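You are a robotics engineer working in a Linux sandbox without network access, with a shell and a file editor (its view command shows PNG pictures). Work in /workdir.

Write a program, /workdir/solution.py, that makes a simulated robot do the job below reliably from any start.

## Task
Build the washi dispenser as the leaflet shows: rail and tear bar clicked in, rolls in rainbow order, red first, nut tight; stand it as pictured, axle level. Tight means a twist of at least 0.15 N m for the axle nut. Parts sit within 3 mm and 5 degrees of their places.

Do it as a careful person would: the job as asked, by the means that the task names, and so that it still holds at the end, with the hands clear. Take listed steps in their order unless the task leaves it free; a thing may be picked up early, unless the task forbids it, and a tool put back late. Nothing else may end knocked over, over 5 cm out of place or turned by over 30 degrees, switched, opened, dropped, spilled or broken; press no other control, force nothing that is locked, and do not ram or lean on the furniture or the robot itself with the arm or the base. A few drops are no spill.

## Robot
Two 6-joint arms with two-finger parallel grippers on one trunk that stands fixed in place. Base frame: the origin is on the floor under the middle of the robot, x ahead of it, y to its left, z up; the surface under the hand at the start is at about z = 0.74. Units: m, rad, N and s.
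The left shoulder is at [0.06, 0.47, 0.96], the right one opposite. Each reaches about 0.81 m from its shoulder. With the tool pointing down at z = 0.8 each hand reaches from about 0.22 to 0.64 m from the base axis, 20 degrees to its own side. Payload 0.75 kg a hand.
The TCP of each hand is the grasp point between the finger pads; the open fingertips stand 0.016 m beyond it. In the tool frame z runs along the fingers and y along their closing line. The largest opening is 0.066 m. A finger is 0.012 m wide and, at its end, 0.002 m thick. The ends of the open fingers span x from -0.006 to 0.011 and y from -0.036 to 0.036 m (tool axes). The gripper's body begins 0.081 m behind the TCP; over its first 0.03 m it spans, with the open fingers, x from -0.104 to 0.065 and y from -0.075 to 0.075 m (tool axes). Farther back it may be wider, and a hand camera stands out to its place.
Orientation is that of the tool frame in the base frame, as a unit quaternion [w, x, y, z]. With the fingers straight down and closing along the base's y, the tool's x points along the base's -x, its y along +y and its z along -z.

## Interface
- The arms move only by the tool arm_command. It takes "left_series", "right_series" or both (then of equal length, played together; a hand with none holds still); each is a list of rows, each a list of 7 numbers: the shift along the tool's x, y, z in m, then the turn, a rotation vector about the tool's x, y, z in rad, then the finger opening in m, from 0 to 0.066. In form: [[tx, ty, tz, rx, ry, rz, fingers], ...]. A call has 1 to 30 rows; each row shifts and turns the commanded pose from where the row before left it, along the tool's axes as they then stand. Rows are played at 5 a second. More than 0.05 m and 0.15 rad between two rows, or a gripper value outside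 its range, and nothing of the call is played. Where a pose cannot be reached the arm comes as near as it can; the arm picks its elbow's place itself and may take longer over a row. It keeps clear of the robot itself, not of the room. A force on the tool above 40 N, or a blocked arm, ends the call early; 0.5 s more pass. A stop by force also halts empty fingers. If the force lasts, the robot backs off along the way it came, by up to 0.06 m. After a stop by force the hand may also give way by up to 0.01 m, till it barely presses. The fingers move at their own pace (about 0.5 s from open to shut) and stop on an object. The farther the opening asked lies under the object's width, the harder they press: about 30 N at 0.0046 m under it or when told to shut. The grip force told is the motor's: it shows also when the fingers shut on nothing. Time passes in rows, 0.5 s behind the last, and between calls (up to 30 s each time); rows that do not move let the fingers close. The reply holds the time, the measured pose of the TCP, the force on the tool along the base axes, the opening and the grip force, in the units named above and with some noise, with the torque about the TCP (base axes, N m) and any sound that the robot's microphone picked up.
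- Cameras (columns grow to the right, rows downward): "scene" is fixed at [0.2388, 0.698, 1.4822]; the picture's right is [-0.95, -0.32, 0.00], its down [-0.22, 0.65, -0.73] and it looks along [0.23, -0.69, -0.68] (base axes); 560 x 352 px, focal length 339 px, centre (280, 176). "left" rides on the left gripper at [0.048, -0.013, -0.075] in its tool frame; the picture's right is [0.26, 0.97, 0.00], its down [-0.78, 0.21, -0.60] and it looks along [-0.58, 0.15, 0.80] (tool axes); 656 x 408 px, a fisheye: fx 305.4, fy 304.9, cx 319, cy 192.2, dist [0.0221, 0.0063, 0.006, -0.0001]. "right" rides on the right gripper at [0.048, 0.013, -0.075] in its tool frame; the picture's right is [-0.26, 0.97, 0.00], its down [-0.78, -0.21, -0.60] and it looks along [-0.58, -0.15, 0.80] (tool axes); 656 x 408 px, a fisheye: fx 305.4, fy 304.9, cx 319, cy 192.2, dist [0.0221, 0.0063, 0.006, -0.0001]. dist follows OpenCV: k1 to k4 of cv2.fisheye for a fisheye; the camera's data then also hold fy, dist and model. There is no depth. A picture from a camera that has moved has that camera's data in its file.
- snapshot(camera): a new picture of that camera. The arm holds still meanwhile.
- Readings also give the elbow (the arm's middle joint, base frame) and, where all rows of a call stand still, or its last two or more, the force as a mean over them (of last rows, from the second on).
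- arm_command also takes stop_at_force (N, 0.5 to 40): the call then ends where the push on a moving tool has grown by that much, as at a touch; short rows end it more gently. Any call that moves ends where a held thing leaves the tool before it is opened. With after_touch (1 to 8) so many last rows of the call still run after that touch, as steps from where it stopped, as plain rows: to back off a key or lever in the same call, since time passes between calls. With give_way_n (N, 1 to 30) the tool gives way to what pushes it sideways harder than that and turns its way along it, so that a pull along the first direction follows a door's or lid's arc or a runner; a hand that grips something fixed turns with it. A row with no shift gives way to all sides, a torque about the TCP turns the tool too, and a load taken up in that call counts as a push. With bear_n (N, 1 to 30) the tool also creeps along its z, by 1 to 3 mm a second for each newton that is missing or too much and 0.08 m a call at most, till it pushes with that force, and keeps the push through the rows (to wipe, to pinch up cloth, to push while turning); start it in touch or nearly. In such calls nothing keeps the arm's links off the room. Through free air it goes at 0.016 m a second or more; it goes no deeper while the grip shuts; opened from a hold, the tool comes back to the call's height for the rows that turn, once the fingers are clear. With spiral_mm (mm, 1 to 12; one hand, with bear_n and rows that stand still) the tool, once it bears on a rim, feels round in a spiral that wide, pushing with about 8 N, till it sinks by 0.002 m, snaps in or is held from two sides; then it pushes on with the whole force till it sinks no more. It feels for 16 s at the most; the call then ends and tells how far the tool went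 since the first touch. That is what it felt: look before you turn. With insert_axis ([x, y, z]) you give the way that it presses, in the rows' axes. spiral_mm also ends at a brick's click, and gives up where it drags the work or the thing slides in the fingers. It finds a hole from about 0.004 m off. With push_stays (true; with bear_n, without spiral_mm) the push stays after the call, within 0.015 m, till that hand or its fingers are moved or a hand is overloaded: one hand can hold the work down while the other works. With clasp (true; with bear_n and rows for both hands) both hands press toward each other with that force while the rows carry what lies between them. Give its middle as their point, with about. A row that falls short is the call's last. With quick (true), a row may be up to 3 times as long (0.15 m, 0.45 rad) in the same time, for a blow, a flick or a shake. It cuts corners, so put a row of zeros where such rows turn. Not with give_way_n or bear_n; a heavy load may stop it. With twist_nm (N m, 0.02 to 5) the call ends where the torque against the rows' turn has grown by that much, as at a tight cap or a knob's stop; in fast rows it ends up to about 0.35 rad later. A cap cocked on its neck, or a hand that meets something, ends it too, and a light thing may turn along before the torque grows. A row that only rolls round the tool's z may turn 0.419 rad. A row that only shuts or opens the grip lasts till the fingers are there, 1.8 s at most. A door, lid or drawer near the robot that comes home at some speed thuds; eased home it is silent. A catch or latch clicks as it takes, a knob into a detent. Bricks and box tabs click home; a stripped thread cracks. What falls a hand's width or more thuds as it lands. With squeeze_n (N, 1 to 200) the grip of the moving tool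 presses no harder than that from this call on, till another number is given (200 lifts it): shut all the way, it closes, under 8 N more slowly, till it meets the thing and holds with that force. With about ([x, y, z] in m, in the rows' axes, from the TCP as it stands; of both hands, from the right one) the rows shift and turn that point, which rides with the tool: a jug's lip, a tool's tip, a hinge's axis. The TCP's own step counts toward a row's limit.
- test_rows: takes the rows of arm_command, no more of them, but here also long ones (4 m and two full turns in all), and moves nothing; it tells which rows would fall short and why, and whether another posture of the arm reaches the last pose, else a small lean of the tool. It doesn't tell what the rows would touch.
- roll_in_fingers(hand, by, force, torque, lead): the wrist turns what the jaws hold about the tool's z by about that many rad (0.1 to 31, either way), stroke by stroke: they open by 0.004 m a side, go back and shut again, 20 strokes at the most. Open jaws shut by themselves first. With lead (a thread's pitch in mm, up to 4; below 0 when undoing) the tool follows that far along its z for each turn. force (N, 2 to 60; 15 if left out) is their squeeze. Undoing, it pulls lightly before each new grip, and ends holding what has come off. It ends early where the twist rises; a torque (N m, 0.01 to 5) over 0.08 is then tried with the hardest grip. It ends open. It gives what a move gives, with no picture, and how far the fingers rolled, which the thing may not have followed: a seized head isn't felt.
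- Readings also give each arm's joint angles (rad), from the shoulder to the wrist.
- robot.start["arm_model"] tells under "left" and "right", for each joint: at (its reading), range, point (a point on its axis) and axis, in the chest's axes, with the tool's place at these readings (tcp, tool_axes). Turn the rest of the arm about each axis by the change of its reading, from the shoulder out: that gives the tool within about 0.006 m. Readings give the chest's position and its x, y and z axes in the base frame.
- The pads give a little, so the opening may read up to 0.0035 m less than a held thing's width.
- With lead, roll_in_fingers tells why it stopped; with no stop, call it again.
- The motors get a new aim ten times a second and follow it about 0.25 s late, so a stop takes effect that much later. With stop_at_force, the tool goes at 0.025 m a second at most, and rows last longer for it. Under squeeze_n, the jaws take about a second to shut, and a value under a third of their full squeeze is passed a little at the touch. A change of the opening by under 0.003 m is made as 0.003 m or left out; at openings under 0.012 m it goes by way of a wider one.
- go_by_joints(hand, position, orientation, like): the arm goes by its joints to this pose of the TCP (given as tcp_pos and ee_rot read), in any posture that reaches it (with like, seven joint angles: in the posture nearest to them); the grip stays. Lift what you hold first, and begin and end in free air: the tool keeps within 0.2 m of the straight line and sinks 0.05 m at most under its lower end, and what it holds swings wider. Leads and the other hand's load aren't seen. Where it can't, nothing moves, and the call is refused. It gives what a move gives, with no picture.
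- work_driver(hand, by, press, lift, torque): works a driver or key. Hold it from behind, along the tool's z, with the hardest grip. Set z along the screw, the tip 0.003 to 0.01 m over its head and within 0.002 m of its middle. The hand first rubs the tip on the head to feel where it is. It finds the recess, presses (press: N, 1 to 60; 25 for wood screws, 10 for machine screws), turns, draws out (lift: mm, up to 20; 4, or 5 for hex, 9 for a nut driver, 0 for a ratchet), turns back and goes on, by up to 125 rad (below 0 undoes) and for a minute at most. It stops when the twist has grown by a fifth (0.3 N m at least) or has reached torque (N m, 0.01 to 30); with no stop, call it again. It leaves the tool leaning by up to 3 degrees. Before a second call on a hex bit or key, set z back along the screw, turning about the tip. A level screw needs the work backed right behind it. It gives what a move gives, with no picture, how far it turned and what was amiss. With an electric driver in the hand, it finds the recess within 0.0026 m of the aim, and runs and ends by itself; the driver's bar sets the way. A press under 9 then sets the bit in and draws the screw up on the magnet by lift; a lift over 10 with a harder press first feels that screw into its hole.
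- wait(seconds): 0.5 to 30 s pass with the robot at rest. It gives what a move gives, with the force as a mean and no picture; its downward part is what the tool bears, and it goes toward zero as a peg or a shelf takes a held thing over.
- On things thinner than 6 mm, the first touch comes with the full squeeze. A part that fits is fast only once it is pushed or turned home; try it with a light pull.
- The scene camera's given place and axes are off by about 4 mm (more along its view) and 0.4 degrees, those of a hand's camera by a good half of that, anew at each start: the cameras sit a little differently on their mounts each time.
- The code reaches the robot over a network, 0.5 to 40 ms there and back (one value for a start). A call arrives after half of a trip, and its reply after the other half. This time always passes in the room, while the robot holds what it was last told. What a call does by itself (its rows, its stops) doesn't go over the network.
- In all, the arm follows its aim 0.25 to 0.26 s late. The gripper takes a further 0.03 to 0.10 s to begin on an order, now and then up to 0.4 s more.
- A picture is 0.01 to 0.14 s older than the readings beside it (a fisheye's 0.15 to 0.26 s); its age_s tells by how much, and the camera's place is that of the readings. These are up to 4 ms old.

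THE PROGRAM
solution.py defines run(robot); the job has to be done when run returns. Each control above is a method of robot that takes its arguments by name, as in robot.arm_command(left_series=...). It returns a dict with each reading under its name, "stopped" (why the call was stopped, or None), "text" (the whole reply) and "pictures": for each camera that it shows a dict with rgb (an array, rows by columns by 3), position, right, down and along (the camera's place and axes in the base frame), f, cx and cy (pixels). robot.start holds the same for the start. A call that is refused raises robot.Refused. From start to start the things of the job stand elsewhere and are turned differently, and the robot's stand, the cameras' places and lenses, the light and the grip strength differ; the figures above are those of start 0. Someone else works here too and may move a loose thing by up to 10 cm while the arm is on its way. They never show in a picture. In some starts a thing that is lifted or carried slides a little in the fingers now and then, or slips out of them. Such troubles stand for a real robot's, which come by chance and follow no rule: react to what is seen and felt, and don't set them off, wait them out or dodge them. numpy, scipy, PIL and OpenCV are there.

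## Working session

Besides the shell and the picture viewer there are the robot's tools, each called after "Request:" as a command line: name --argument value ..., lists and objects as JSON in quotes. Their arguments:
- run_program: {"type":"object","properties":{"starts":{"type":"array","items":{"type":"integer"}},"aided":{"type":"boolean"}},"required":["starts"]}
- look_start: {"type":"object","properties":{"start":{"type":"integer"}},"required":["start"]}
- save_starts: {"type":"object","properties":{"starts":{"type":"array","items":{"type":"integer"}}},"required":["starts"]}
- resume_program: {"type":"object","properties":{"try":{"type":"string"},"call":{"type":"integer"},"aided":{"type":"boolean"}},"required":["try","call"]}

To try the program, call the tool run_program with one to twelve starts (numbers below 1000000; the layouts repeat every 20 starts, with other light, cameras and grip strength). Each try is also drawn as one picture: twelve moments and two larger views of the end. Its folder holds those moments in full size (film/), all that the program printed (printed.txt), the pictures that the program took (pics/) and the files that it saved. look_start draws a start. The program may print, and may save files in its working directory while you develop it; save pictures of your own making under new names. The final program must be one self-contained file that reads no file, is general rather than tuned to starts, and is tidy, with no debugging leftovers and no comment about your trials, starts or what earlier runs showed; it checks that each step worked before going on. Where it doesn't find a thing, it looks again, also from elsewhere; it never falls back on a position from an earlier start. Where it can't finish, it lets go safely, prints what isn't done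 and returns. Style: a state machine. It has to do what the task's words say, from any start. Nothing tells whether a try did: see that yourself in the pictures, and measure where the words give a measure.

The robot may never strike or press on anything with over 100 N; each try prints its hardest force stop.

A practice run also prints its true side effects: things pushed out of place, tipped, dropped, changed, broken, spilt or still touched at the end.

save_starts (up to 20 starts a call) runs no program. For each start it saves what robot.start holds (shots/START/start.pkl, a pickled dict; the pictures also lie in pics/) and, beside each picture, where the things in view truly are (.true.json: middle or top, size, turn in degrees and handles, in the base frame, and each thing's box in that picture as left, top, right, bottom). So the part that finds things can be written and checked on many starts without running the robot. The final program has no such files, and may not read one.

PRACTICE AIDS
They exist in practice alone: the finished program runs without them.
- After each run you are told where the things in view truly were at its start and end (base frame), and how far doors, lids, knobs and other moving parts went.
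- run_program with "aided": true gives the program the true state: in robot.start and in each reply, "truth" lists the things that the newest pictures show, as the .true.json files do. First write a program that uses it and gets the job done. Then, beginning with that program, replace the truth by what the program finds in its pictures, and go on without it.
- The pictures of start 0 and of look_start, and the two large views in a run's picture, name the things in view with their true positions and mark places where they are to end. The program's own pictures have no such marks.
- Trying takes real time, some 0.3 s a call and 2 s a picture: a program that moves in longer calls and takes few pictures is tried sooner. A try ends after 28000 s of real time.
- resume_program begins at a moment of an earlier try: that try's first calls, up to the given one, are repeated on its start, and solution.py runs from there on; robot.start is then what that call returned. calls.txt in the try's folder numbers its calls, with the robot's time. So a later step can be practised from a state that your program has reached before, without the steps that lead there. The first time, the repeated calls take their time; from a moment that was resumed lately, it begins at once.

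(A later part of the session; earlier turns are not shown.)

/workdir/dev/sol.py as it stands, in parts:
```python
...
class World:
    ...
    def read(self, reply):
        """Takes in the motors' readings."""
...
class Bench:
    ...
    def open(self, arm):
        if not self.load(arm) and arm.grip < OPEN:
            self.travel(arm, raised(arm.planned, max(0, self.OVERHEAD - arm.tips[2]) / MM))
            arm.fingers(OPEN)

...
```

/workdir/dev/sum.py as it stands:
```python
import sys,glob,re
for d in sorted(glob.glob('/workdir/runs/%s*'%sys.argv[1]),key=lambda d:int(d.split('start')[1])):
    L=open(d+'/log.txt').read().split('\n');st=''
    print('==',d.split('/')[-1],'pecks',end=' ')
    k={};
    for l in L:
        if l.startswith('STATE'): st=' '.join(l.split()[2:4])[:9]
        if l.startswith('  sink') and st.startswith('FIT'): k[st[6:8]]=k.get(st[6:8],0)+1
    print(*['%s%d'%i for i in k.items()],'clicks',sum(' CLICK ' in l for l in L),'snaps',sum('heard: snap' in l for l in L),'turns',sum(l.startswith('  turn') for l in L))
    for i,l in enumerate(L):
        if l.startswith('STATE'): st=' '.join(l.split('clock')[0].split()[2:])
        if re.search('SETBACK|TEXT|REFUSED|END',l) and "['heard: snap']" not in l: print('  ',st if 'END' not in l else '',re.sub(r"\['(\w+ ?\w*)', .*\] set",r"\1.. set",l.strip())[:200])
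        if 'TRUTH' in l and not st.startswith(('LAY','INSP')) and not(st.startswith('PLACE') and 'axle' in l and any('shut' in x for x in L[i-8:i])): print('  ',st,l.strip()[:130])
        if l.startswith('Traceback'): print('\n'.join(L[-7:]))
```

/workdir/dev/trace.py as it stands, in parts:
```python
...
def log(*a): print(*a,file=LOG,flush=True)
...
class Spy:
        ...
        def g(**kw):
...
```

```bash
cd /workdir; cp -r src old/src_035; sed -i "s/st.startswith(('LAY','INSP'))/st.startswith(('LAY','INSP','MAKE'))/; s/and \"\['heard: snap'\]\" not in l:/and \"['heard: snap']\" not in l and 'torque grew' not in l:/" dev/sum.py; python3 - <<'E'
s=open('/workdir/dev/sum.py').read()
s=s.replace("'turns',sum(l.startswith('  turn') for l in L))","'turns',' '.join(('T' if 'True' in l else '')+l.split(' by ')[1].split()[0] if 'True' in l else '.' for l in L if l.startswith('  turn')).replace('. ','.'))")
open('/workdir/dev/sum.py','w').write(s)
E
python3 dev/sum.py 035
```

```text
== 035_start1 pecks fo2 te5 re1 or1 ye1 gr1 bl1 pu1 en2 nu1 clicks 1 snaps 2 turns ..............
   TIGHTEN [] TRUTH moved #572 axle [0.34, -0.015, 0.801] -48.0 -> [0.335, -0.018] yaw -50.0 tilt 1 z [0.74, 0.862]
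   TIGHTEN [] #572 TEXT ['stopped in row 15 (right hand): the held thing left the tool']
   TIGHTEN [] SETBACK #572 the right hand was stopped: stopped in row 15 (rig [] @ check < send < follow < move < turn_nut < on_tighten
   TIGHTEN [] #600 TEXT ['stopped in row 18 (right hand): the held thing left the tool']
   TIGHTEN [] SETBACK #600 the right hand was stopped: stopped in row 18 (rig [] @ check < send < follow < move < turn_nut < on_tighten
   TIGHTEN [] TRUTH moved #635 axle [0.334, -0.016, 0.801] -50.0 -> [0.341, -0.011] yaw -48.0 tilt 1 z [0.74, 0.862]
   TIGHTEN [] #635 TEXT ['stopped in row 23 (right hand): the held thing left the tool']
   TIGHTEN [] SETBACK #635 the right hand was stopped: stopped in row 23 (rig [] @ check < send < follow < move < turn_nut < on_tighten
   TIGHTEN [] TRUTH moved #671 axle [0.341, -0.011, 0.8] -48.0 -> [0.35, -0.005] yaw -46.0 tilt 1 z [0.74, 0.862]
   TIGHTEN [] #671 TEXT ['stopped in row 24 (right hand): the held thing left the tool']
   TIGHTEN [] SETBACK #671 the right hand was stopped: stopped in row 24 (rig [] @ check < send < follow < move < turn_nut < on_tighten
   TIGHTEN [] TRUTH moved #699 axle [0.35, -0.004, 0.8] -46.0 -> [0.354, -0.001] yaw -45.0 tilt 0 z [0.74, 0.861]
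   TIGHTEN [] TRUTH moved #707 axle [0.353, -0.001, 0.8] -45.0 -> [0.348, -0.005] yaw -47.0 tilt 1 z [0.74, 0.862]
   TIGHTEN [] #707 TEXT ['stopped in row 15 (right hand): the held thing left the tool']
   TIGHTEN [] SETBACK #707 the right hand was stopped: stopped in row 15 (rig [] @ check < send < follow < move < turn_nut < on_tighten
   TIGHTEN [] TRUTH moved #736 axle [0.348, -0.003, 0.801] -47.0 -> [0.356, 0.003] yaw -45.0 tilt 1 z [0.74, 0.862]
   TIGHTEN [] #736 TEXT ['stopped in row 24 (right hand): the held thing left the tool']
   TIGHTEN [] SETBACK #736 the right hand was stopped: stopped in row 24 (rig [] @ check < send < follow < move < turn_nut < on_tighten
    END #736 [] setbacks 6 clock 1235 real 2461
== 035_start4 pecks fo2 te2 re1 or1 ye1 gr1 bl1 pu1 en2 nu1 clicks 0 snaps 2 turns ..........T205 T7 T8 ..
   TIGHTEN [] #507 TEXT ['heard: pop']
   TIGHTEN [] TRUTH moved #538 axle [0.387, -0.011, 0.801] -52.0 -> [0.379, -0.017] yaw -54.0 tilt 1 z [0.74, 0.862]
   TIGHTEN [] #538 TEXT ['stopped in row 13 (right hand): the held thing left the tool']
   TIGHTEN [] SETBACK #538 the right hand was stopped: stopped in row 13 (rig [] @ check < send < follow < move < turn_nut < on_tighten
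    END #638 [] setbacks 1 clock 1006 real 1884
== 035_start6 pecks fo4 te3 re1 or1 ye1 gr1 bl1 pu1 en2 nu2 clicks 0 snaps 2 turns ..........T193 T17 ..
    END #633 [] setbacks 0 clock 975 real 1687
== 035_start7 pecks fo2 te3 re1 or1 ye1 gr1 bl1 pu1 en2 nu1 clicks 1 snaps 2 turns ..........T198 ...T7 T7 ..
   FIT ['nut'] TRUTH moved #491 axle [0.302, -0.02, 0.8] -53.0 -> [0.302, -0.016] yaw -55.0 tilt 4 z [0.74, 0.868]
   TIGHTEN [] #606 TEXT ['stopped in row 20 (right hand): the held thing left the tool']
   TIGHTEN [] SETBACK #606 the right hand was stopped: stopped in row 20 (rig [] @ check < send < follow < move < turn_nut < on_tighten
   TIGHTEN [] TRUTH moved #635 axle [0.306, -0.009, 0.8] -52.0 -> [0.314, -0.003] yaw -50.0 tilt 0 z [0.74, 0.861]
   TIGHTEN [] TRUTH moved #650 axle [0.311, -0.005, 0.8] -51.0 -> [0.305, -0.009] yaw -53.0 tilt 1 z [0.74, 0.862]
   TIGHTEN [] #650 TEXT ['stopped in row 14 (right hand): the held thing left the tool']
   TIGHTEN [] SETBACK #650 the right hand was stopped: stopped in row 14 (rig [] @ check < send < follow < move < turn_nut < on_tighten
    END #757 [] setbacks 2 clock 1241 real 2329
== 035_start9 pecks fo4 te3 re1 or1 ye1 gr1 bl1 pu1 en2 nu1 clicks 0 snaps 2 turns ..........T195 T24 ..
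    END #641 [] setbacks 0 clock 1017 real 1900
== 035_start10 pecks fo2 te4 re1 or1 ye1 gr1 bl1 pu1 en2 nu1 clicks 1 snaps 2 turns .................T9 .T8 T10 ..
   TIGHTEN [] TRUTH moved #566 axle [0.319, -0.018, 0.8] -49.0 -> [0.325, -0.013] yaw -48.0 tilt 1 z [0.74, 0.862]
   TIGHTEN [] TRUTH moved #580 axle [0.322, -0.016, 0.8] -49.0 -> [0.327, -0.012] yaw -47.0 tilt 3 z [0.74, 0.864]
   TIGHTEN [] #580 TEXT ['stopped in row 25 (right hand): the held thing left the tool']
   TIGHTEN [] SETBACK #580 the right hand was stopped: stopped in row 25 (rig [] @ check < send < follow < move < turn_nut < on_tighten
   TIGHTEN [] TRUTH moved #616 axle [0.326, -0.013, 0.8] -46.0 -> [0.322, -0.016] yaw -47.0 tilt 1 z [0.74, 0.862]
   TIGHTEN [] #616 TEXT ['stopped in row 17 (right hand): the held thing left the tool']
   TIGHTEN [] SETBACK #616 the right hand was stopped: stopped in row 17 (rig [] @ check < send < follow < move < turn_nut < on_tighten
   TIGHTEN [] TRUTH moved #665 axle [0.323, -0.014, 0.8] -47.0 -> [0.328, -0.011] yaw -46.0 tilt 1 z [0.74, 0.862]
   TIGHTEN [] #665 TEXT ['stopped in row 23 (right hand): the held thing left the tool']
   TIGHTEN [] SETBACK #665 the right hand was stopped: stopped in row 23 (rig [] @ check < send < follow < move < turn_nut < on_tighten
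   TIGHTEN [] TRUTH moved #693 axle [0.327, -0.011, 0.8] -45.0 -> [0.336, -0.005] yaw -43.0 tilt 1 z [0.74, 0.862]
   TIGHTEN [] #693 TEXT ['stopped in row 25 (right hand): the held thing left the tool']
   TIGHTEN [] SETBACK #693 the right hand was stopped: stopped in row 25 (rig [] @ check < send < follow < move < turn_nut < on_tighten
   TIGHTEN [] TRUTH moved #730 axle [0.335, -0.005, 0.8] -43.0 -> [0.33, -0.009] yaw -45.0 tilt 1 z [0.74, 0.862]
   TIGHTEN [] #730 TEXT ['stopped in row 14 (right hand): the held thing left the tool']
   TIGHTEN [] SETBACK #730 the right hand was stopped: stopped in row 14 (rig [] @ check < send < follow < move < turn_nut < on_tighten
    END #824 [] setbacks 5 clock 1392 real 2807
== 035_start12 pecks fo3 te2 re1 or1 ye1 gr1 bl1 pu1 en2 nu1 clicks 0 snaps 2 turns ..........T196 T6 T10 ..
   TIGHTEN [] TRUTH moved #523 axle [0.35, -0.031, 0.801] -49.0 -> [0.345, -0.034] yaw -50.0 tilt 1 z [0.74, 0.862]
   TIGHTEN [] #523 TEXT ['stopped in row 16 (right hand): the held thing left the tool']
   TIGHTEN [] SETBACK #523 the right hand was stopped: stopped in row 16 (rig [] @ check < send < follow < move < turn_nut < on_tighten
   TIGHTEN [] TRUTH moved #563 axle [0.347, -0.032, 0.801] -50.0 -> [0.351, -0.029] yaw -49.0 tilt 1 z [0.74, 0.862]
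    END #617 [] setbacks 1 clock 990 real 1802
== 035_start14 pecks fo2 te3 re1 or1 ye1 gr1 bl1 pu1 en2 nu1 clicks 0 snaps 2 turns ..........T187 T17 ..
   LAY_DOWN [] #641 TEXT ['stopped in row 16 (right hand): the held thing left the tool']
   LAY_DOWN [] SETBACK #641 the right hand was stopped: stopped in row 16 (rig [] @ check < send < follow < move < on_lay_down
   INSPECT [] SETBACK #651 the axle is not level [] @ on_inspect
    END #684 [] setbacks 2 clock 1076 real 1871
== 035_start15 pecks fo3 te2 re1 or1 ye1 gr1 bl1 pu1 en2 nu1 clicks 1 snaps 2 turns ..........T207 T81 T23 T23 ..
   FETCH ['nut'] TRUTH moved #455 nut [0.467, -0.227, 0.751] -177.0 -> [0.45, -0.265] yaw -178.0 tilt 1 z [0.746, 0.757]
   FETCH ['nut'] TRUTH moved #457 nut [0.449, -0.266, 0.752] -177.0 -> [0.435, -0.298] yaw -166.0 tilt 0 z [0.746, 0.757]
   FETCH ['nut'] SETBACK #471 the nut is not in the fingers ['[0.435, -0.296] yaw -170.0 tilt 0 z [0.746, 0.757]'] @ check_hold < fetch < on_fetch
   RECOVER ['nut'] #472 TEXT ['stopped in row 1 (right hand): the held thing left the tool']
   RECOVER ['nut'] SETBACK #472 the right hand was stopped: stopped in row 1 (righ ['[0.435, -0.296] yaw -170.0 tilt 0 z [0.746, 0.757]'] @ check < send < ease < on_recover
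   TIGHTEN [] TRUTH moved #608 axle [0.34, -0.021, 0.801] -51.0 -> [0.351, -0.008] yaw -41.0 tilt 2 z [0.74, 0.863]
   TIGHTEN [] TRUTH moved #609 axle [0.351, -0.008, 0.801] -41.0 -> [0.339, 0.008] yaw -55.0 tilt 10 z [0.739, 0.872]
   TIGHTEN [] SETBACK #610 the nut does not show on the axle [] @ grip_nut < on_tighten
   RECOVER [] TRUTH moved #613 axle [0.339, 0.009, 0.805] -54.0 -> [0.318, -0.006] yaw -57.0 tilt 16 z [0.738, 0.877]
   RECOVER [] TRUTH moved #617 axle [0.317, -0.005, 0.807] -56.0 -> [0.317, -0.014] yaw -51.0 tilt 11 z [0.74, 0.869]
   RECOVER [] TRUTH moved #619 axle [0.317, -0.015, 0.805] -50.0 -> [0.31, -0.018] yaw -57.0 tilt 0 z [0.74, 0.861]
   TIGHTEN [] SETBACK #625 the dispenser has moved [] @ look_down < hold_dispenser < on_tighten
   TIGHTEN [] TRUTH moved #655 axle [0.31, -0.017, 0.8] -57.0 -> [0.304, -0.02] yaw -58.0 tilt 0 z [0.74, 0.861]
   TIGHTEN [] #655 TEXT ['stopped in row 15 (right hand): the held thing left the tool']
   TIGHTEN [] SETBACK #655 the right hand was stopped: stopped in row 15 (rig [] @ check < send < follow < move < turn_nut < on_tighten
    END #752 [] setbacks 5 clock 1186 real 2282
== 035_start17 pecks fo2 te2 re1 or1 ye1 gr1 bl1 pu1 en4 nu1 clicks 1 snaps 2 turns ..........T190 T9 ..
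    END #635 [] setbacks 0 clock 996 real 1789
== 035_start18 pecks fo3 te2 re1 or1 ye1 gr1 bl1 pu1 en2 nu1 clicks 0 snaps 2 turns ..........T189 T11 ..
    END #632 [] setbacks 0 clock 1015 real 1793
== 035_start19 pecks fo2 te2 re1 or1 ye1 gr1 bl1 pu1 en2 nu1 clicks 0 snaps 2 turns ..........T189 T10 ..
    END #642 [] setbacks 0 clock 1030 real 1799
```

```bash
cd /workdir; ls runs/035_start1/film runs/035_start10/film; python3 - <<'E'
import cv2,glob,numpy as np
fs=sorted(glob.glob('/workdir/runs/035_start1/film/*'))[-4:]+sorted(glob.glob('/workdir/runs/035_start10/film/*'))[-5:-1]
ims=[cv2.imread(f) for f in fs];print(ims[0].shape)
ims=[cv2.resize(i[60:290,190:420],None,fx=1.7,fy=1.7,interpolation=cv2.INTER_CUBIC) for i in ims]
ims=[(255*(i/255.)**.55).astype(np.uint8) for i in ims]
cv2.imwrite('/workdir/view/a.png',np.vstack([np.hstack(ims[:4]),np.hstack(ims[4:])]))
E
```

```text
runs/035_start1/film:
00_0s.png
01_39s.png
02_94s.png
03_141s.png
04_194s.png
05_301s.png
06_415s.png
07_638s.png
08_746s.png
09_876s.png
10_1079s.png
11_1235s.png

runs/035_start10/film:
00_0s.png
01_50s.png
02_91s.png
03_147s.png
04_236s.png
05_326s.png
06_498s.png
07_652s.png
08_815s.png
09_1006s.png
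10_1177s.png
11_1392s.png
(400, 640, 3)
```

View /workdir/view/a.png

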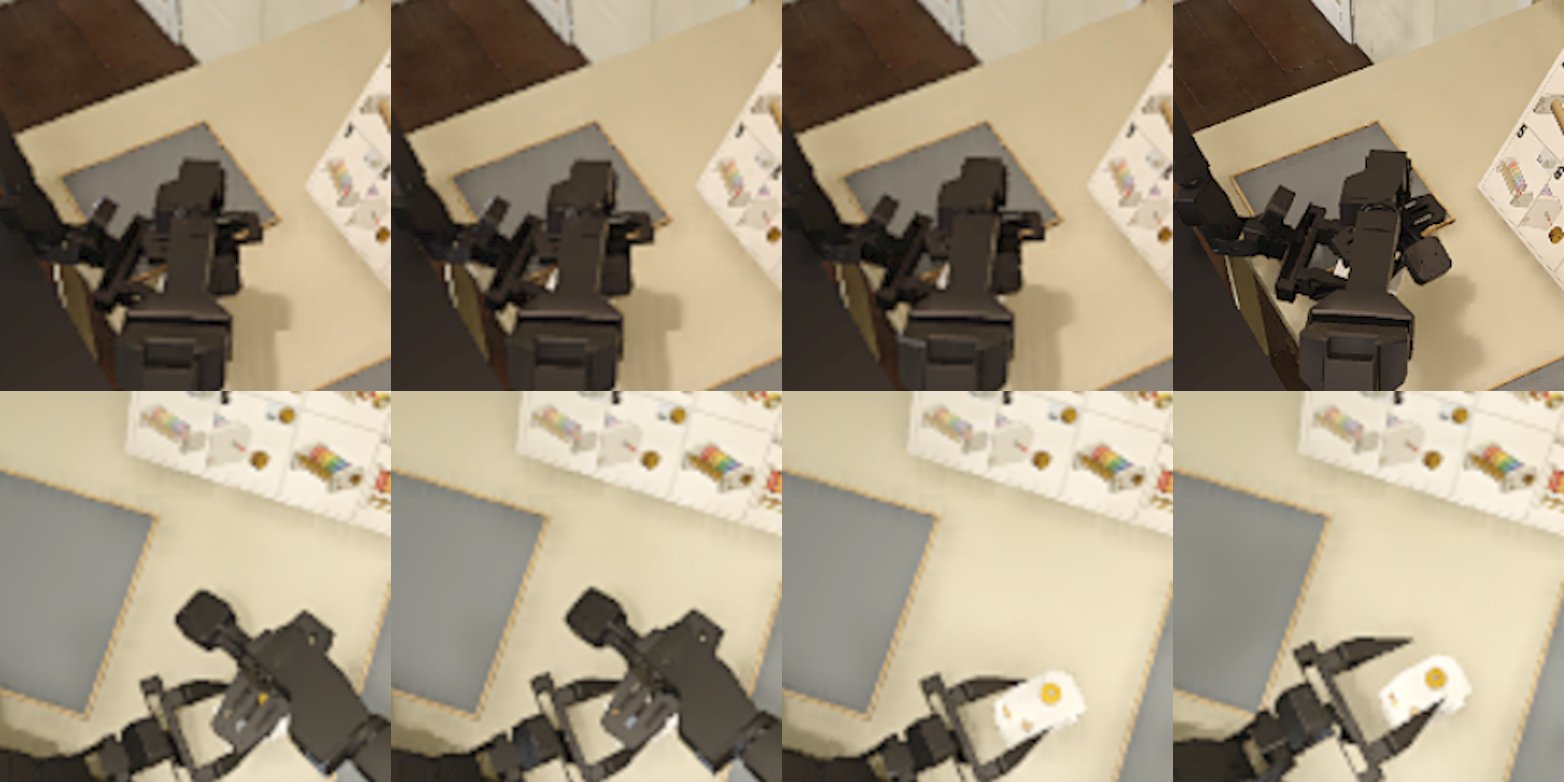

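```bash
cd /workdir; awk '/STATE.*TIGHTEN/{f=1} f{print}' runs/035_start1/log.txt | grep -E "turn|shut.* l|TEXT|TRUTH" | cut -c1-150 | head -24; awk '$1>=563 && $1<=572' runs/035_start1/motion.txt | cut -c1-170;  for n in 600 635 671 707 736; do grep "^$n " runs/035_start1/motion.txt | cut -c1-170; done; echo; awk '/STATE.*TIGHTEN/{f=1} f{print}' runs/035_start19/log.txt | grep -E "turn" | cut -c1-150 | head -5; awk '$1>=540 && $1<=556' runs/035_start19/motion.txt | cut -c1-170
```

```text
  shut 481 l 55.2 23.0
  turn 491 (0.17, 208) False by 208 34.5 [0.0, -0.04, -0.03] [0.1, 1.0, 0.0] [0.35, -0.028] yaw 119.0 tilt 0 z [0.855, 0.866]
  turn 499 (0.17, 208) False by 208 33.6 [-0.03, -0.03, 0.01] [0.7, 0.5, -0.3] [0.35, -0.028] yaw -89.0 tilt 0 z [0.855, 0.866]
  turn 506 (0.17, 208) False by 207 33.6 [0.0, -0.04, 0.0] [0.5, 0.5, 0.2] [0.35, -0.028] yaw 62.0 tilt 0 z [0.854, 0.865]
  turn 513 (0.17, 208) False by 208 33.6 [0.0, 0.0, 0.02] [1.1, 0.6, -0.4] [0.35, -0.028] yaw -147.0 tilt 0 z [0.854, 0.865]
  turn 521 (0.17, 208) False by 207 33.6 [-0.03, -0.04, 0.0] [1.0, 0.7, 0.7] [0.351, -0.027] yaw 5.0 tilt 0 z [0.853, 0.864]
  turn 528 (0.17, 208) False by 208 33.9 [-0.02, 0.02, 0.02] [1.4, 0.8, 0.1] [0.351, -0.027] yaw 156.0 tilt 0 z [0.852, 0.863]
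  turn 536 (0.17, 208) False by 207 33.9 [-0.02, 0.01, 0.0] [0.7, 1.2, 0.1] [0.351, -0.027] yaw -51.0 tilt 0 z [0.852, 0.863]
  turn 544 (0.17, 208) False by 207 33.9 [0.0, -0.02, 0.0] [0.5, 0.7, 0.5] [0.352, -0.027] yaw 102.0 tilt 0 z [0.851, 0.862]
  turn 551 (0.17, 208) False by 208 33.9 [-0.04, -0.04, 0.03] [0.9, 0.6, 0.1] [0.352, -0.027] yaw -106.0 tilt 0 z [0.851, 0.862]
  turn 558 (0.17, 208) False by 208 33.9 [-0.06, -0.02, 0.0] [-0.1, 1.0, 0.0] [0.352, -0.026] yaw 48.0 tilt 1 z [0.85, 0.862]
  turn 566 (0.17, 208) False by 207 33.6 [-0.02, 0.03, 0.02] [0.5, 0.2, -0.3] [0.352, -0.026] yaw -126.0 tilt 0 z [0.85, 0.861]
   TRUTH moved #572 axle [0.34, -0.015, 0.801] -48.0 -> [0.335, -0.018] yaw -50.0 tilt 1 z [0.74, 0.862]
   #572 TEXT ['stopped in row 15 (right hand): the held thing left the tool']
SETBACK #572 the right hand was stopped: stopped in row 15 (rig [] @ check < send < follow < move < turn_nut < on_tighten
  shut 592 l 55.2 22.7
   #600 TEXT ['stopped in row 18 (right hand): the held thing left the tool']
SETBACK #600 the right hand was stopped: stopped in row 18 (rig [] @ check < send < follow < move < turn_nut < on_tighten
  shut 620 l 55.2 23.0
  turn 629 (0.17, 208) False by 207 33.6 [-0.09, 0.01, 0.04] [4.3, 6.6, -1.7] [0.347, -0.026] yaw -144.0 tilt 0 z [0.85, 0.861]
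   TRUTH moved #635 axle [0.334, -0.016, 0.801] -50.0 -> [0.341, -0.011] yaw -48.0 tilt 1 z [0.74, 0.862]
   #635 TEXT ['stopped in row 23 (right hand): the held thing left the tool']
SETBACK #635 the right hand was stopped: stopped in row 23 (rig [] @ check < send < follow < move < turn_nut < on_tighten
  shut 655 l 54.9 22.7
563 r 0.55 q [1.0, 0.74, 1.08, -0.02, 1.35, -0.75] err [ 0 -4  6  0 -4  0] bias [  8 -15   9   3 -11  20] miss [-0.1 -0.5  0.2]
565 r 0.0 q [0.99, 0.72, 1.12, -0.02, 1.32, 2.87] err [ 3  1 -1  2  0 -5] bias [  8 -13   6   4  -9  20] miss [-1.5  1.2 -0.3]
568 r 0.0 q [1.0, 0.74, 1.08, -0.02, 1.35, -0.75] err [-1  1 -6  1  0 -1] bias [  8 -13   6   4  -9  20] miss [1.  1.5 1.6]
570 r 0.8 q [1.0, 0.74, 1.07, -0.02, 1.35, -0.75] err [-1  0  3  2 -3 -4] bias [  8 -13   6   4  -9  20] miss [ 0.1 -0.3 -0.8]
572 r 0.0 q [0.97, 0.74, 1.06, -0.03, 1.35, 1.13] err [0 0 0 0 0 0] bias [  9 -13   3   2  -6  23] miss [0. 0. 0.]
600 r 0.0 q [0.96, 0.72, 1.1, -0.03, 1.33, 1.49] err [0 0 0 0 0 0] bias [ 0 -2 -5  5  4  7] miss [0. 0. 0.]
635 r 0.0 q [0.97, 0.71, 1.14, -0.04, 1.33, 2.41] err [0 0 0 0 0 0] bias [ 4 -3 -4  0  3  4] miss [0. 0. 0.]
671 r 0.0 q [0.96, 0.74, 1.08, -0.03, 1.35, 2.43] err [0 0 0 0 0 0] bias [ 2 -6 -8  4  1  3] miss [0. 0. 0.]
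707 r 0.0 q [0.96, 0.83, 0.9, -0.03, 1.42, 1.24] err [0 0 0 0 0 0] bias [ 2 -5 -7  1  1  5] miss [0. 0. 0.]
736 r 0.0 q [0.97, 0.78, 1.0, -0.03, 1.39, 2.53] err [0 0 0 0 0 0] bias [ 0 -6  2  4 -5  2] miss [0. 0. 0.]

  turn 490 (0.17, 208) False by 207 34.6 [-0.08, -0.03, 0.0] [1.6, 3.6, -0.2] [0.357, -0.026] yaw 34.0 tilt 0 z [0.855, 0.866]
  turn 498 (0.17, 208) False by 207 33.5 [-0.1, 0.02, -0.01] [2.6, 3.0, 0.2] [0.358, -0.025] yaw -174.0 tilt 0 z [0.855, 0.866]
  turn 505 (0.17, 208) False by 208 33.8 [-0.09, 0.04, -0.03] [2.0, 2.8, 0.5] [0.358, -0.025] yaw -23.0 tilt 0 z [0.854, 0.865]
  turn 515 (0.17, 208) False by 207 33.8 [-0.09, 0.03, -0.02] [1.4, 3.3, 0.5] [0.359, -0.024] yaw 129.0 tilt 0 z [0.854, 0.865]
  turn 523 (0.17, 208) False by 207 33.8 [-0.11, 0.01, -0.02] [2.6, 3.0, 0.7] [0.359, -0.024] yaw -78.0 tilt 0 z [0.853, 0.864]
540 r 0.55 q [0.97, 0.75, 1.05, 0.02, 1.35, -0.78] err [  0  -6  14   1 -10   5] bias [  4 -15  15   0 -10   7] miss [-1.  -0.8 -0.9]
542 r 0.0 q [0.96, 0.72, 1.09, 0.02, 1.33, 2.84] err [ 4  6 -6 -2  0 -7] bias [  4 -11   7  -1  -5   4] miss [-1.1  2.  -1.4]
545 r 0.0 q [0.97, 0.75, 1.05, 0.02, 1.35, -0.78] err [-4 -1 -4  1  6 -2] bias [  4 -11   7  -1  -5   4] miss [ 1.3 -1.2  1.4]
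547 r 0.8 q [0.97, 0.75, 1.05, 0.02, 1.35, -0.78] err [-4 -1  3  1 -2 -5] bias [  4 -11   7  -1  -5   4] miss [ 1.7 -1.5 -0.1]
548 r 0.55 q [0.97, 0.75, 1.05, 0.02, 1.35, -0.78] err [ 0 -1 -1  1  0  0] bias [  7 -10   5  -1  -3   8] miss [-0.   0.6  1.1]
550 r 0.0 q [0.96, 0.72, 1.1, 0.02, 1.33, 2.84] err [ 3  1 -5  1  0 -2] bias [ 7 -9  6 -2 -3  8] miss [-1.1  2.1  0.6]
553 r 0.0 q [0.97, 0.75, 1.05, 0.02, 1.35, -0.78] err [  0   6 -13  -2  14   1] bias [ 7 -9  6 -2 -3  8] miss [ 0.4 -0.1  1. ]
555 r 0.8 q [0.97, 0.75, 1.05, 0.02, 1.35, -0.78] err [ 1 -4  3  0  2 -6] bias [ 7 -9  6 -2 -3  8] miss [-0.6 -0.4  1.6]
```

```bash
cd /workdir; cat > dev/tq.py <<'E'
import glob,re,sys,numpy as np
for run in sys.argv[1:]:
  for d in sorted(glob.glob('/workdir/runs/%s*'%run),key=lambda d:int(d.split('start')[1])):
    L=open(d+'/log.txt').read().split('\n');M={}
    for l in open(d+'/motion.txt'):
        M[int(l.split()[0])]=[int(v) for v in l.split('err [')[1].split(']')[0].split()]
    free=[];out=[];g=[];yaw=None;tot=0
    for i,l in enumerate(L):
        if l.startswith('  turn'):
            n=int(l.split()[1]);y=float(l.split('yaw ')[1].split()[0]);by=float(l.split(' by ')[1].split()[0])
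            g.append(float([x for x in L[:i] if x.startswith('  shut')][-1].split()[-1]))
            y0=float([x for x in L[:i] if 'r nut' in x][-1].split('yaw ')[1].split()[0])
            dy=(y0-y+20)%360-20
            if 'False' in l and abs(dy-by)<6: free.append(M[n-1][5])
            else: out.append('%s%d/%d'%('T' if 'True' in l else '',dy,by)+('' if 'True' in l else '(%d)'%M[n-1][5]))
    if g: print(d.split('/')[-1],'grip %.0f'%np.mean(g),'free',free,*out)
E
python3 dev/tq.py 034 035
```

```text
034_start0 grip 30 free [-6, 0, -1, -1, -3, -4, 4, 2, 5] 227/215(-4) T96/103 T15/32 18/47(-3) 2/48(-13)
034_start2 grip 32 free [-3, -3, 0, -5, -1, 2, 5, -3, -5, -2] T95/102 T14/27 35/48(-8) 13/47(-14)
034_start3 grip 29 free [-9, -3, -3, 0, -1, 3, -5, 1, -1, -2] T107/115 T31/119 4/48(-2) 1/48(-3)
034_start5 grip 24 free [0, 3, -1, 7, 0, -2, -7, 1] 208/215(-1) 209/215(-3) T125/130 T8/22 17/48(-4) 6/48(-5)
034_start11 grip 33 free [-7, 0, -7, -1, -1, 1, -4, -1, -5, -8] T134/137 T2/19 19/48(-13) 6/48(-7)
034_start13 grip 26 free [-3, 5, -6, 4, -10, -1, -7, 1, -1, -2] T112/120 T1/4 T4/3 11/48(-5) 1/48(-9)
034_start16 grip 33 free [-6, -3, -2, -6, -5, -3, -2, -10, -4, 1] T116/122 T8/15 25/48(-12) 8/48(-10)
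035_start1 grip 23 free [1, -2, -4, -1, -1, 1, -7, -2, 2, -4] 174/207(-5) 3/207(-7) 2/208(-10) 2/207(3)
035_start4 grip 33 free [1, 2, 3, 1, -3, 0, -1, 7, -5, 0] T204/205 T2/7 T0/8 6/47(-6) 2/48(-11)
035_start6 grip 33 free [3, -3, 1, 0, -2, -1, -1, -1, -6, -7] T182/193 T2/17 23/48(-6) 3/47(-11)
035_start7 grip 20 free [-3, -7, -6, -2, -4, -3, -4, -5, 7, -6] T184/198 4/207(-5) 3/208(-4) 3/207(-3) T0/7 T0/7 1/47(-8) 1/48(-7)
035_start9 grip 33 free [-6, -5, 4, 0, -4, -3, -6, -2, -9, -7] T187/195 T5/24 16/47(-3) 3/47(-10)
035_start10 grip 24 free [4, 1, 0, 4, -1, -3, -10, -5, -3, -2] 173/208(-5) 15/207(-12) 1/208(0) 2/207(-11) 2/208(-6) 3/207(-3) 3/208(0) T0/9 2/207(-7) T1/8 T0/10 0/47(-6) 2/48(0)
035_start12 grip 30 free [-2, 2, -1, -4, -1, -1, -2, -4, 0, 0] T186/196 T0/6 T1/10 16/48(-5) 2/48(0)
035_start14 grip 33 free [1, -7, -2, 3, -4, 0, -4, -2, -10, -6] T189/187 T14/17 19/48(-8) 7/47(-9)
035_start15 grip 23 free [-2, -4, 6, -3, -7, -4, -8, -5, -4, 3] T186/207 T19/81 T0/23 T0/23 1/48(-5) 0/48(3)
035_start17 grip 25 free [-3, 3, 2, -4, -1, -7, -5, -3, -1, -1] T176/190 T5/9 4/47(-13) 2/48(-3)
035_start18 grip 33 free [-3, -3, 1, -8, -2, -2, -3, -4, -6, -1] T190/189 T4/11 20/48(-7) 7/48(-10)
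035_start19 grip 33 free [-5, -4, 6, 0, -3, -3, -7, -2, 2, 0] T191/189 T2/10 27/47(-10) 10/48(-3)
```

```bash
cd /workdir; cat > dev/tq2.py <<'E'
import glob,re,sys,numpy as np
R=[]
for run in sys.argv[1:]:
  for d in sorted(glob.glob('/workdir/runs/%s*'%run),key=lambda d:int(d.split('start')[1])):
    L=open(d+'/log.txt').read().split('\n');on=False;ys=[];g=[];first=None;tot=0
    for i,l in enumerate(L):
        if l.startswith('STATE'): on='TIGHTEN' in l or ('CHECK' in l and 'nut' in l)
        if on and (l.startswith('  turn') or ' r nut' in l):
            y=float(l.split('yaw ')[1].split()[0])
            if ys: tot+=(ys[-1]-y+60)%360-60
            ys.append(y)
            if first is None and l.startswith('  turn') and 'True' in l: first=tot-(p0-p)
        if on and (' r end plate' in l or ' r axle' in l):
            p=float(l.split('yaw ')[1].split()[0])
            if not ys: p0=p
        if on and l.startswith('  shut') and ' r ' in l: g.append(float(l.split()[-1]))
    if g: R.append((round(np.mean(g),1),d.split('/')[-1],first,tot-(p0-p),len(g)))
for r in sorted(R): print(*r)
E
python3 dev/tq2.py 034 035; grep -n -i "slip\|torque" runs/024_start13/log.txt | head -5; sed -n 1,200p runs/024_start13/log.txt | tail -60 | cut -c1-200 | head -50
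```

```text
20.1 035_start7 2258.0 2278.0 20
22.9 035_start1 None 2278.0 20
23.0 035_start15 2260.0 2278.0 17
23.9 035_start10 2284.0 2292.0 28
24.1 034_start5 2242.0 2271.0 14
25.0 035_start17 2252.0 2263.0 14
26.0 034_start13 2243.0 2271.0 16
29.1 034_start3 2255.0 2291.0 14
30.0 034_start0 2253.0 2284.0 14
30.0 035_start12 2263.0 2301.0 16
31.9 034_start2 2236.0 2297.0 14
32.7 035_start6 2259.0 2287.0 14
32.9 034_start16 2259.0 2301.0 14
32.9 035_start19 2266.0 2305.0 14
33.0 034_start11 2269.0 2293.0 14
33.0 035_start14 2265.0 2305.0 14
33.0 035_start4 2277.0 2295.0 16
33.1 035_start18 2262.0 2294.0 14
33.1 035_start9 2265.0 2289.0 14
turn 2 T 0.24 [-0.13, 0.09, -0.13] F [-4.6, -7.5, 0.0] 0.0223 j6 -0.692 lag 0.008 86.0 [0.85, 0.861] end plate [0.349, -0.054] yaw -97.0 tilt 0 z [0.841, 0.85]
  look 494 right n2
turn 2 T 0.24 [-0.1, 0.07, -0.15] F [-5.0, -6.8, 0.1] 0.0223 j6 -0.395 lag 0.010 70.0 [0.85, 0.861] end plate [0.349, -0.054] yaw -97.0 tilt 0 z [0.841, 0.85]
  look 496 right n2
turn 2 T 0.29 [-0.13, 0.07, -0.14] F [-5.6, -7.7, 1.1] 0.0226 j6 -0.097 lag 0.010 54.0 [0.85, 0.861] end plate [0.349, -0.054] yaw -97.0 tilt 0 z [0.841, 0.85]
  look 498 right n2
turn 2 T 0.34 [-0.06, 0.11, -0.19] F [-4.8, -6.7, -0.6] 0.0226 j6 0.195 lag 0.015 40.0 [0.85, 0.861] end plate [0.349, -0.054] yaw -98.0 tilt 0 z [0.841, 0.85]
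  look 500 right n2
turn 2 T 0.16 [-0.14, 0.06, -0.07] F [1.4, 1.9, 1.3] 0.0228 j6 0.498 lag 0.010 39.0 [0.85, 0.861] end plate [0.348, -0.054] yaw -98.0 tilt 0 z [0.841, 0.85]
  look 502 right n2
turn 2 T 0.3 [-0.07, 0.08, -0.18] F [5.3, 6.3, -3.8] 0.0223 j6 0.791 lag 0.014 36.0 [0.85, 0.861] end plate [0.348, -0.054] yaw -98.0 tilt 0 z [0.841, 0.85]
CHECKPOINT s2 503
  look 505 right n1 end plate 91/0.82/3.6 nut 51/0.67/0.9
  settle [ 6.5 -0.9 -0.2] -> [ 0.6 -0.4  0.3] 2 None
grip T 0.03 [-0.12, -0.03, 0.01] F [1.0, -0.9, 3.5] 0.0228 j6 -0.980 lag -0.000 36.0 [0.85, 0.861] end plate [0.348, -0.055] yaw -98.0 tilt 0 z [0.841, 0.85]
  look 510 right n2
turn 3 T 0.29 [-0.1, 0.1, -0.15] F [-3.1, -5.4, -0.7] 0.0226 j6 -0.696 lag 0.015 31.0 [0.85, 0.861] end plate [0.348, -0.055] yaw -98.0 tilt 0 z [0.841, 0.85]
  look 512 right n2
turn 3 T 0.21 [-0.07, 0.07, -0.16] F [-2.6, -3.3, 0.3] 0.0228 j6 -0.390 lag 0.007 27.0 [0.85, 0.861] end plate [0.348, -0.055] yaw -98.0 tilt 0 z [0.841, 0.85]
  look 514 right n2
turn 3 T 0.35 [-0.07, 0.08, -0.19] F [-2.9, -4.7, -0.4] 0.0226 j6 -0.095 lag 0.009 27.0 [0.85, 0.861] end plate [0.348, -0.055] yaw -99.0 tilt 0 z [0.841, 0.85]
  look 516 right n2
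turn 3 T 0.2 [-0.05, 0.04, -0.15] F [-3.5, -5.7, -1.1] 0.0228 j6 0.204 lag 0.008 26.0 [0.85, 0.861] end plate [0.347, -0.055] yaw -99.0 tilt 0 z [0.841, 0.85]
  look 518 right n2
turn 3 T 0.31 [-0.05, 0.08, -0.18] F [0.5, -0.2, -0.5] 0.0226 j6 0.503 lag 0.007 25.0 [0.85, 0.861] end plate [0.347, -0.055] yaw -99.0 tilt 0 z [0.841, 0.85]
  look 520 right n2
turn 3 T 0.06 [-0.02, 0.1, -0.1] F [4.8, 6.8, -3.2] 0.0228 j6 0.801 lag 0.006 24.0 [0.85, 0.861] end plate [0.347, -0.055] yaw -99.0 tilt 0 z [0.841, 0.85]
CHECKPOINT s3 521
  look 523 right n1 end plate 93/0.88/1.9 nut 54/0.69/1.0
  settle [ 5.2 -1.6  0.9] -> [-0.1  0.3 -0.1] 4 None
grip T 0.06 [-0.07, 0.08, -0.11] F [-0.4, -3.1, 2.1] 0.0228 j6 -0.985 lag 0.002 24.0 [0.85, 0.861] end plate [0.347, -0.055] yaw -99.0 tilt 0 z [0.841, 0.85]
  look 530 right n2
turn 4 T 0.12 [-0.09, 0.07, -0.06] F [-4.0, -5.2, -1.1] 0.0226 j6 -0.689 lag 0.006 24.0 [0.85, 0.861] end plate [0.347, -0.055] yaw -99.0 tilt 0 z [0.841, 0.85]
  look 532 right n2
turn 4 T 0.26 [-0.06, 0.06, -0.15] F [-3.9, -6.3, -1.3] 0.0228 j6 -0.392 lag 0.007 23.0 [0.85, 0.861] end plate [0.347, -0.055] yaw -99.0 tilt 0 z [0.841, 0.85]
  look 534 right n2
turn 4 T 0.25 [-0.05, 0.06, -0.12] F [-4.9, -6.8, -0.7] 0.0223 j6 -0.097 lag 0.009 23.0 [0.85, 0.861] end plate [0.347, -0.055] yaw -99.0 tilt 0 z [0.841, 0.85]
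  look 536 right n2
turn 4 T 0.25 [-0.06, 0.09, -0.1] F [-3.1, -5.3, -1.0] 0.0228 j6 0.203 lag 0.007 23.0 [0.85, 0.861] end plate [0.347, -0.055] yaw -100.0 tilt 0 z [0.841, 0.85]
  look 538 right n2
turn 4 T 0.27 [-0.05, 0.09, -0.14] F [4.2, 6.0, -0.1] 0.0226 j6 0.502 lag 0.005 23.0 [0.85, 0.861] end plate [0.347, -0.055] yaw -100.0 tilt 0 z [0.841, 0.85]
  look 540 right n2
turn 4 T 0.14 [-0.03, 0.09, -0.1] F [6.3, 8.3, -2.6] 0.0228 j6 0.805 lag -0.000 22.0 [0.85, 0.861] end plate [0.347, -0.056] yaw -100.0 tilt 0 z [0.841, 0.85]
CHECKPOINT s4 541
  look 543 right n1 end plate 93/0.85/0.8 nut 55/0.69/0.9
  settle [ 5.4 -2.7  1.4] -> [ 0.4  0.2 -0.2] 2 None
grip T 0.04 [-0.04, 0.09, -0.06] F [-0.5, -2.1, 3.3] 0.0226 j6 -0.985 lag -0.004 22.0 [0.85, 0.861] end plate [0.347, -0.056] yaw -100.0 tilt 0 z [0.841, 0.85]
  look 548 right n2
turn 5 T 0.13 [-0.07, 0.13, -0.08] F [-5.1, -7.1, -1.6] 0.0228 j6 -0.690 lag 0.001 21.0 [0.85, 0.861] end plate [0.346, -0.056] yaw -100.0 tilt 0 z [0.841, 0.85]
  look 550 right n2
```

```bash
cd /workdir; grep -E "^(turn|grip)" runs/024_start13/log.txt | head -24 | cut -c1-110; grep -h -i "grip_force\|force" runs/024_start13/log.txt | head -3; grep -h "^turn\|^grip" runs/023*/log.txt runs/022*/log.txt runs/025*/log.txt 2>/dev/null | head -20 | cut -c1-120
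```

```text
grip T 0.02 [-0.15, -0.01, -0.07] F [0.5, -2.0, 3.6] 0.0226 j6 -2.692 lag 0.001 -18.0 [0.851, 0.862] end plate
grip T 0.0 [-0.14, 0.02, -0.01] F [0.2, -2.1, 3.7] 0.0228 j6 -2.691 lag -0.003 38.0 [0.851, 0.862] end plate [
grip T 0.05 [-0.15, 0.06, -0.05] F [-0.7, -1.0, 2.6] 0.0226 j6 -0.989 lag 0.002 100.0 [0.85, 0.861] end plate 
turn 2 T 0.24 [-0.13, 0.09, -0.13] F [-4.6, -7.5, 0.0] 0.0223 j6 -0.692 lag 0.008 86.0 [0.85, 0.861] end plate
turn 2 T 0.24 [-0.1, 0.07, -0.15] F [-5.0, -6.8, 0.1] 0.0223 j6 -0.395 lag 0.010 70.0 [0.85, 0.861] end plate 
turn 2 T 0.29 [-0.13, 0.07, -0.14] F [-5.6, -7.7, 1.1] 0.0226 j6 -0.097 lag 0.010 54.0 [0.85, 0.861] end plate
turn 2 T 0.34 [-0.06, 0.11, -0.19] F [-4.8, -6.7, -0.6] 0.0226 j6 0.195 lag 0.015 40.0 [0.85, 0.861] end plate
turn 2 T 0.16 [-0.14, 0.06, -0.07] F [1.4, 1.9, 1.3] 0.0228 j6 0.498 lag 0.010 39.0 [0.85, 0.861] end plate [0
turn 2 T 0.3 [-0.07, 0.08, -0.18] F [5.3, 6.3, -3.8] 0.0223 j6 0.791 lag 0.014 36.0 [0.85, 0.861] end plate [0
grip T 0.03 [-0.12, -0.03, 0.01] F [1.0, -0.9, 3.5] 0.0228 j6 -0.980 lag -0.000 36.0 [0.85, 0.861] end plate [
turn 3 T 0.29 [-0.1, 0.1, -0.15] F [-3.1, -5.4, -0.7] 0.0226 j6 -0.696 lag 0.015 31.0 [0.85, 0.861] end plate 
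turn 3 T 0.21 [-0.07, 0.07, -0.16] F [-2.6, -3.3, 0.3] 0.0228 j6 -0.390 lag 0.007 27.0 [0.85, 0.861] end plate
turn 3 T 0.35 [-0.07, 0.08, -0.19] F [-2.9, -4.7, -0.4] 0.0226 j6 -0.095 lag 0.009 27.0 [0.85, 0.861] end plat
turn 3 T 0.2 [-0.05, 0.04, -0.15] F [-3.5, -5.7, -1.1] 0.0228 j6 0.204 lag 0.008 26.0 [0.85, 0.861] end plate 
turn 3 T 0.31 [-0.05, 0.08, -0.18] F [0.5, -0.2, -0.5] 0.0226 j6 0.503 lag 0.007 25.0 [0.85, 0.861] end plate 
turn 3 T 0.06 [-0.02, 0.1, -0.1] F [4.8, 6.8, -3.2] 0.0228 j6 0.801 lag 0.006 24.0 [0.85, 0.861] end plate [0.
grip T 0.06 [-0.07, 0.08, -0.11] F [-0.4, -3.1, 2.1] 0.0228 j6 -0.985 lag 0.002 24.0 [0.85, 0.861] end plate [
turn 4 T 0.12 [-0.09, 0.07, -0.06] F [-4.0, -5.2, -1.1] 0.0226 j6 -0.689 lag 0.006 24.0 [0.85, 0.861] end plat
turn 4 T 0.26 [-0.06, 0.06, -0.15] F [-3.9, -6.3, -1.3] 0.0228 j6 -0.392 lag 0.007 23.0 [0.85, 0.861] end plat
turn 4 T 0.25 [-0.05, 0.06, -0.12] F [-4.9, -6.8, -0.7] 0.0223 j6 -0.097 lag 0.009 23.0 [0.85, 0.861] end plat
turn 4 T 0.25 [-0.06, 0.09, -0.1] F [-3.1, -5.3, -1.0] 0.0228 j6 0.203 lag 0.007 23.0 [0.85, 0.861] end plate 
turn 4 T 0.27 [-0.05, 0.09, -0.14] F [4.2, 6.0, -0.1] 0.0226 j6 0.502 lag 0.005 23.0 [0.85, 0.861] end plate [
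turn 4 T 0.14 [-0.03, 0.09, -0.1] F [6.3, 8.3, -2.6] 0.0228 j6 0.805 lag -0.000 22.0 [0.85, 0.861] end plate [
grip T 0.04 [-0.04, 0.09, -0.06] F [-0.5, -2.1, 3.3] 0.0226 j6 -0.985 lag -0.004 22.0 [0.85, 0.861] end plate 
turn 0 T [0.14, -0.01, 0.08] F [-2.8, -3.5, 1.4] 0.0228 j6 2.700 lag 0.011 nut [0.349, -0.067] yaw 22.0 tilt 0 z [0.855,
turn 1 T [-0.04, 0.08, 0.06] F [0.6, 0.9, 2.2] 0.0228 j6 2.699 lag 0.010 nut [0.349, -0.066] yaw 73.0 tilt 0 z [0.854, 0
turn 2 T [0.04, 0.11, 0.07] F [2.1, 2.0, 3.7] 0.0223 j6 2.703 lag 0.006 nut [0.349, -0.067] yaw 124.0 tilt 0 z [0.853, 0
turn 3 T [0.05, -0.03, 0.13] F [-1.3, -3.9, 1.4] 0.0223 j6 2.699 lag 0.006 nut [0.35, -0.067] yaw -179.0 tilt 0 z [0.852
turn 4 T [-0.1, 0.07, 0.13] F [3.0, -0.4, 6.8] 0.0223 j6 -0.901 lag 0.008 nut [0.351, -0.067] yaw 87.0 tilt 0 z [0.852, 
turn 4 T [-0.17, 0.01, 0.14] F [1.4, -0.2, 4.5] 0.0223 j6 0.898 lag 0.009 nut [0.351, -0.067] yaw -14.0 tilt 0 z [0.852,
turn 4 T [-0.1, 0.12, 0.1] F [1.9, 2.1, 2.7] 0.0223 j6 2.701 lag 0.006 nut [0.35, -0.068] yaw -117.0 tilt 0 z [0.852, 0.
turn 5 T [-0.16, 0.09, 0.1] F [0.2, -2.9, 8.2] 0.0223 j6 -0.900 lag 0.010 nut [0.351, -0.069] yaw 144.0 tilt 0 z [0.851,
turn 5 T [-0.16, 0.09, 0.13] F [-0.9, -3.0, 4.4] 0.0223 j6 0.900 lag 0.010 nut [0.352, -0.069] yaw 43.0 tilt 0 z [0.851,
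turn 5 T [0.09, -0.01, 0.09] F [2.0, 1.2, 2.1] 0.0223 j6 2.701 lag 0.009 nut [0.352, -0.069] yaw -59.0 tilt 0 z [0.851, 
turn 6 T [0.04, -0.08, 0.13] F [-0.8, -3.8, 4.0] 0.0228 j6 -0.901 lag 0.010 nut [0.351, -0.069] yaw -161.0 tilt 0 z [0.8
turn 6 T [-0.05, -0.03, 0.16] F [-2.3, -4.4, 2.3] 0.0228 j6 0.898 lag 0.011 nut [0.351, -0.069] yaw 96.0 tilt 0 z [0.85,
turn 6 T [0.11, -0.09, 0.19] F [-2.2, -4.2, -0.3] 0.0223 j6 2.696 lag 0.013 nut [0.351, -0.07] yaw 4.0 tilt 0 z [0.85, 0
turn 7 T [0.13, 0.02, 0.3] F [-1.5, -6.7, 6.9] 0.0214 j6 -0.902 lag 0.010 nut [0.353, -0.068] yaw -60.0 tilt 0 z [0.85, 
turn 7 T [-0.06, 0.07, 0.29] F [-3.5, -3.4, 5.3] 0.0192 j6 0.893 lag 0.015 nut [0.355, -0.067] yaw -147.0 tilt 0 z [0.84
grip T [-0.05, -0.08, 0.02] F [-0.3, -1.2, 3.8] 0.0228 j6 -2.697 lag 0.003 nut [0.35, -0.067] yaw -29.0 tilt 0 z [0.856,
turn 0 T [-0.09, 0.02, 0.11] F [1.5, 0.2, 4.5] 0.0228 j6 -0.905 lag 0.012 nut [0.35, -0.067] yaw -132.0 tilt 0 z [0.855,
turn 0 T [0.02, 0.02, 0.13] F [-2.5, -3.3, 1.8] 0.0228 j6 0.897 lag 0.009 nut [0.35, -0.067] yaw 125.0 tilt 0 z [0.855, 
turn 0 T [0.02, 0.07, 0.07] F [2.7, 2.8, 2.6] 0.0228 j6 2.691 lag 0.015 nut [0.349, -0.067] yaw 22.0 tilt 0 z [0.855, 0.
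```

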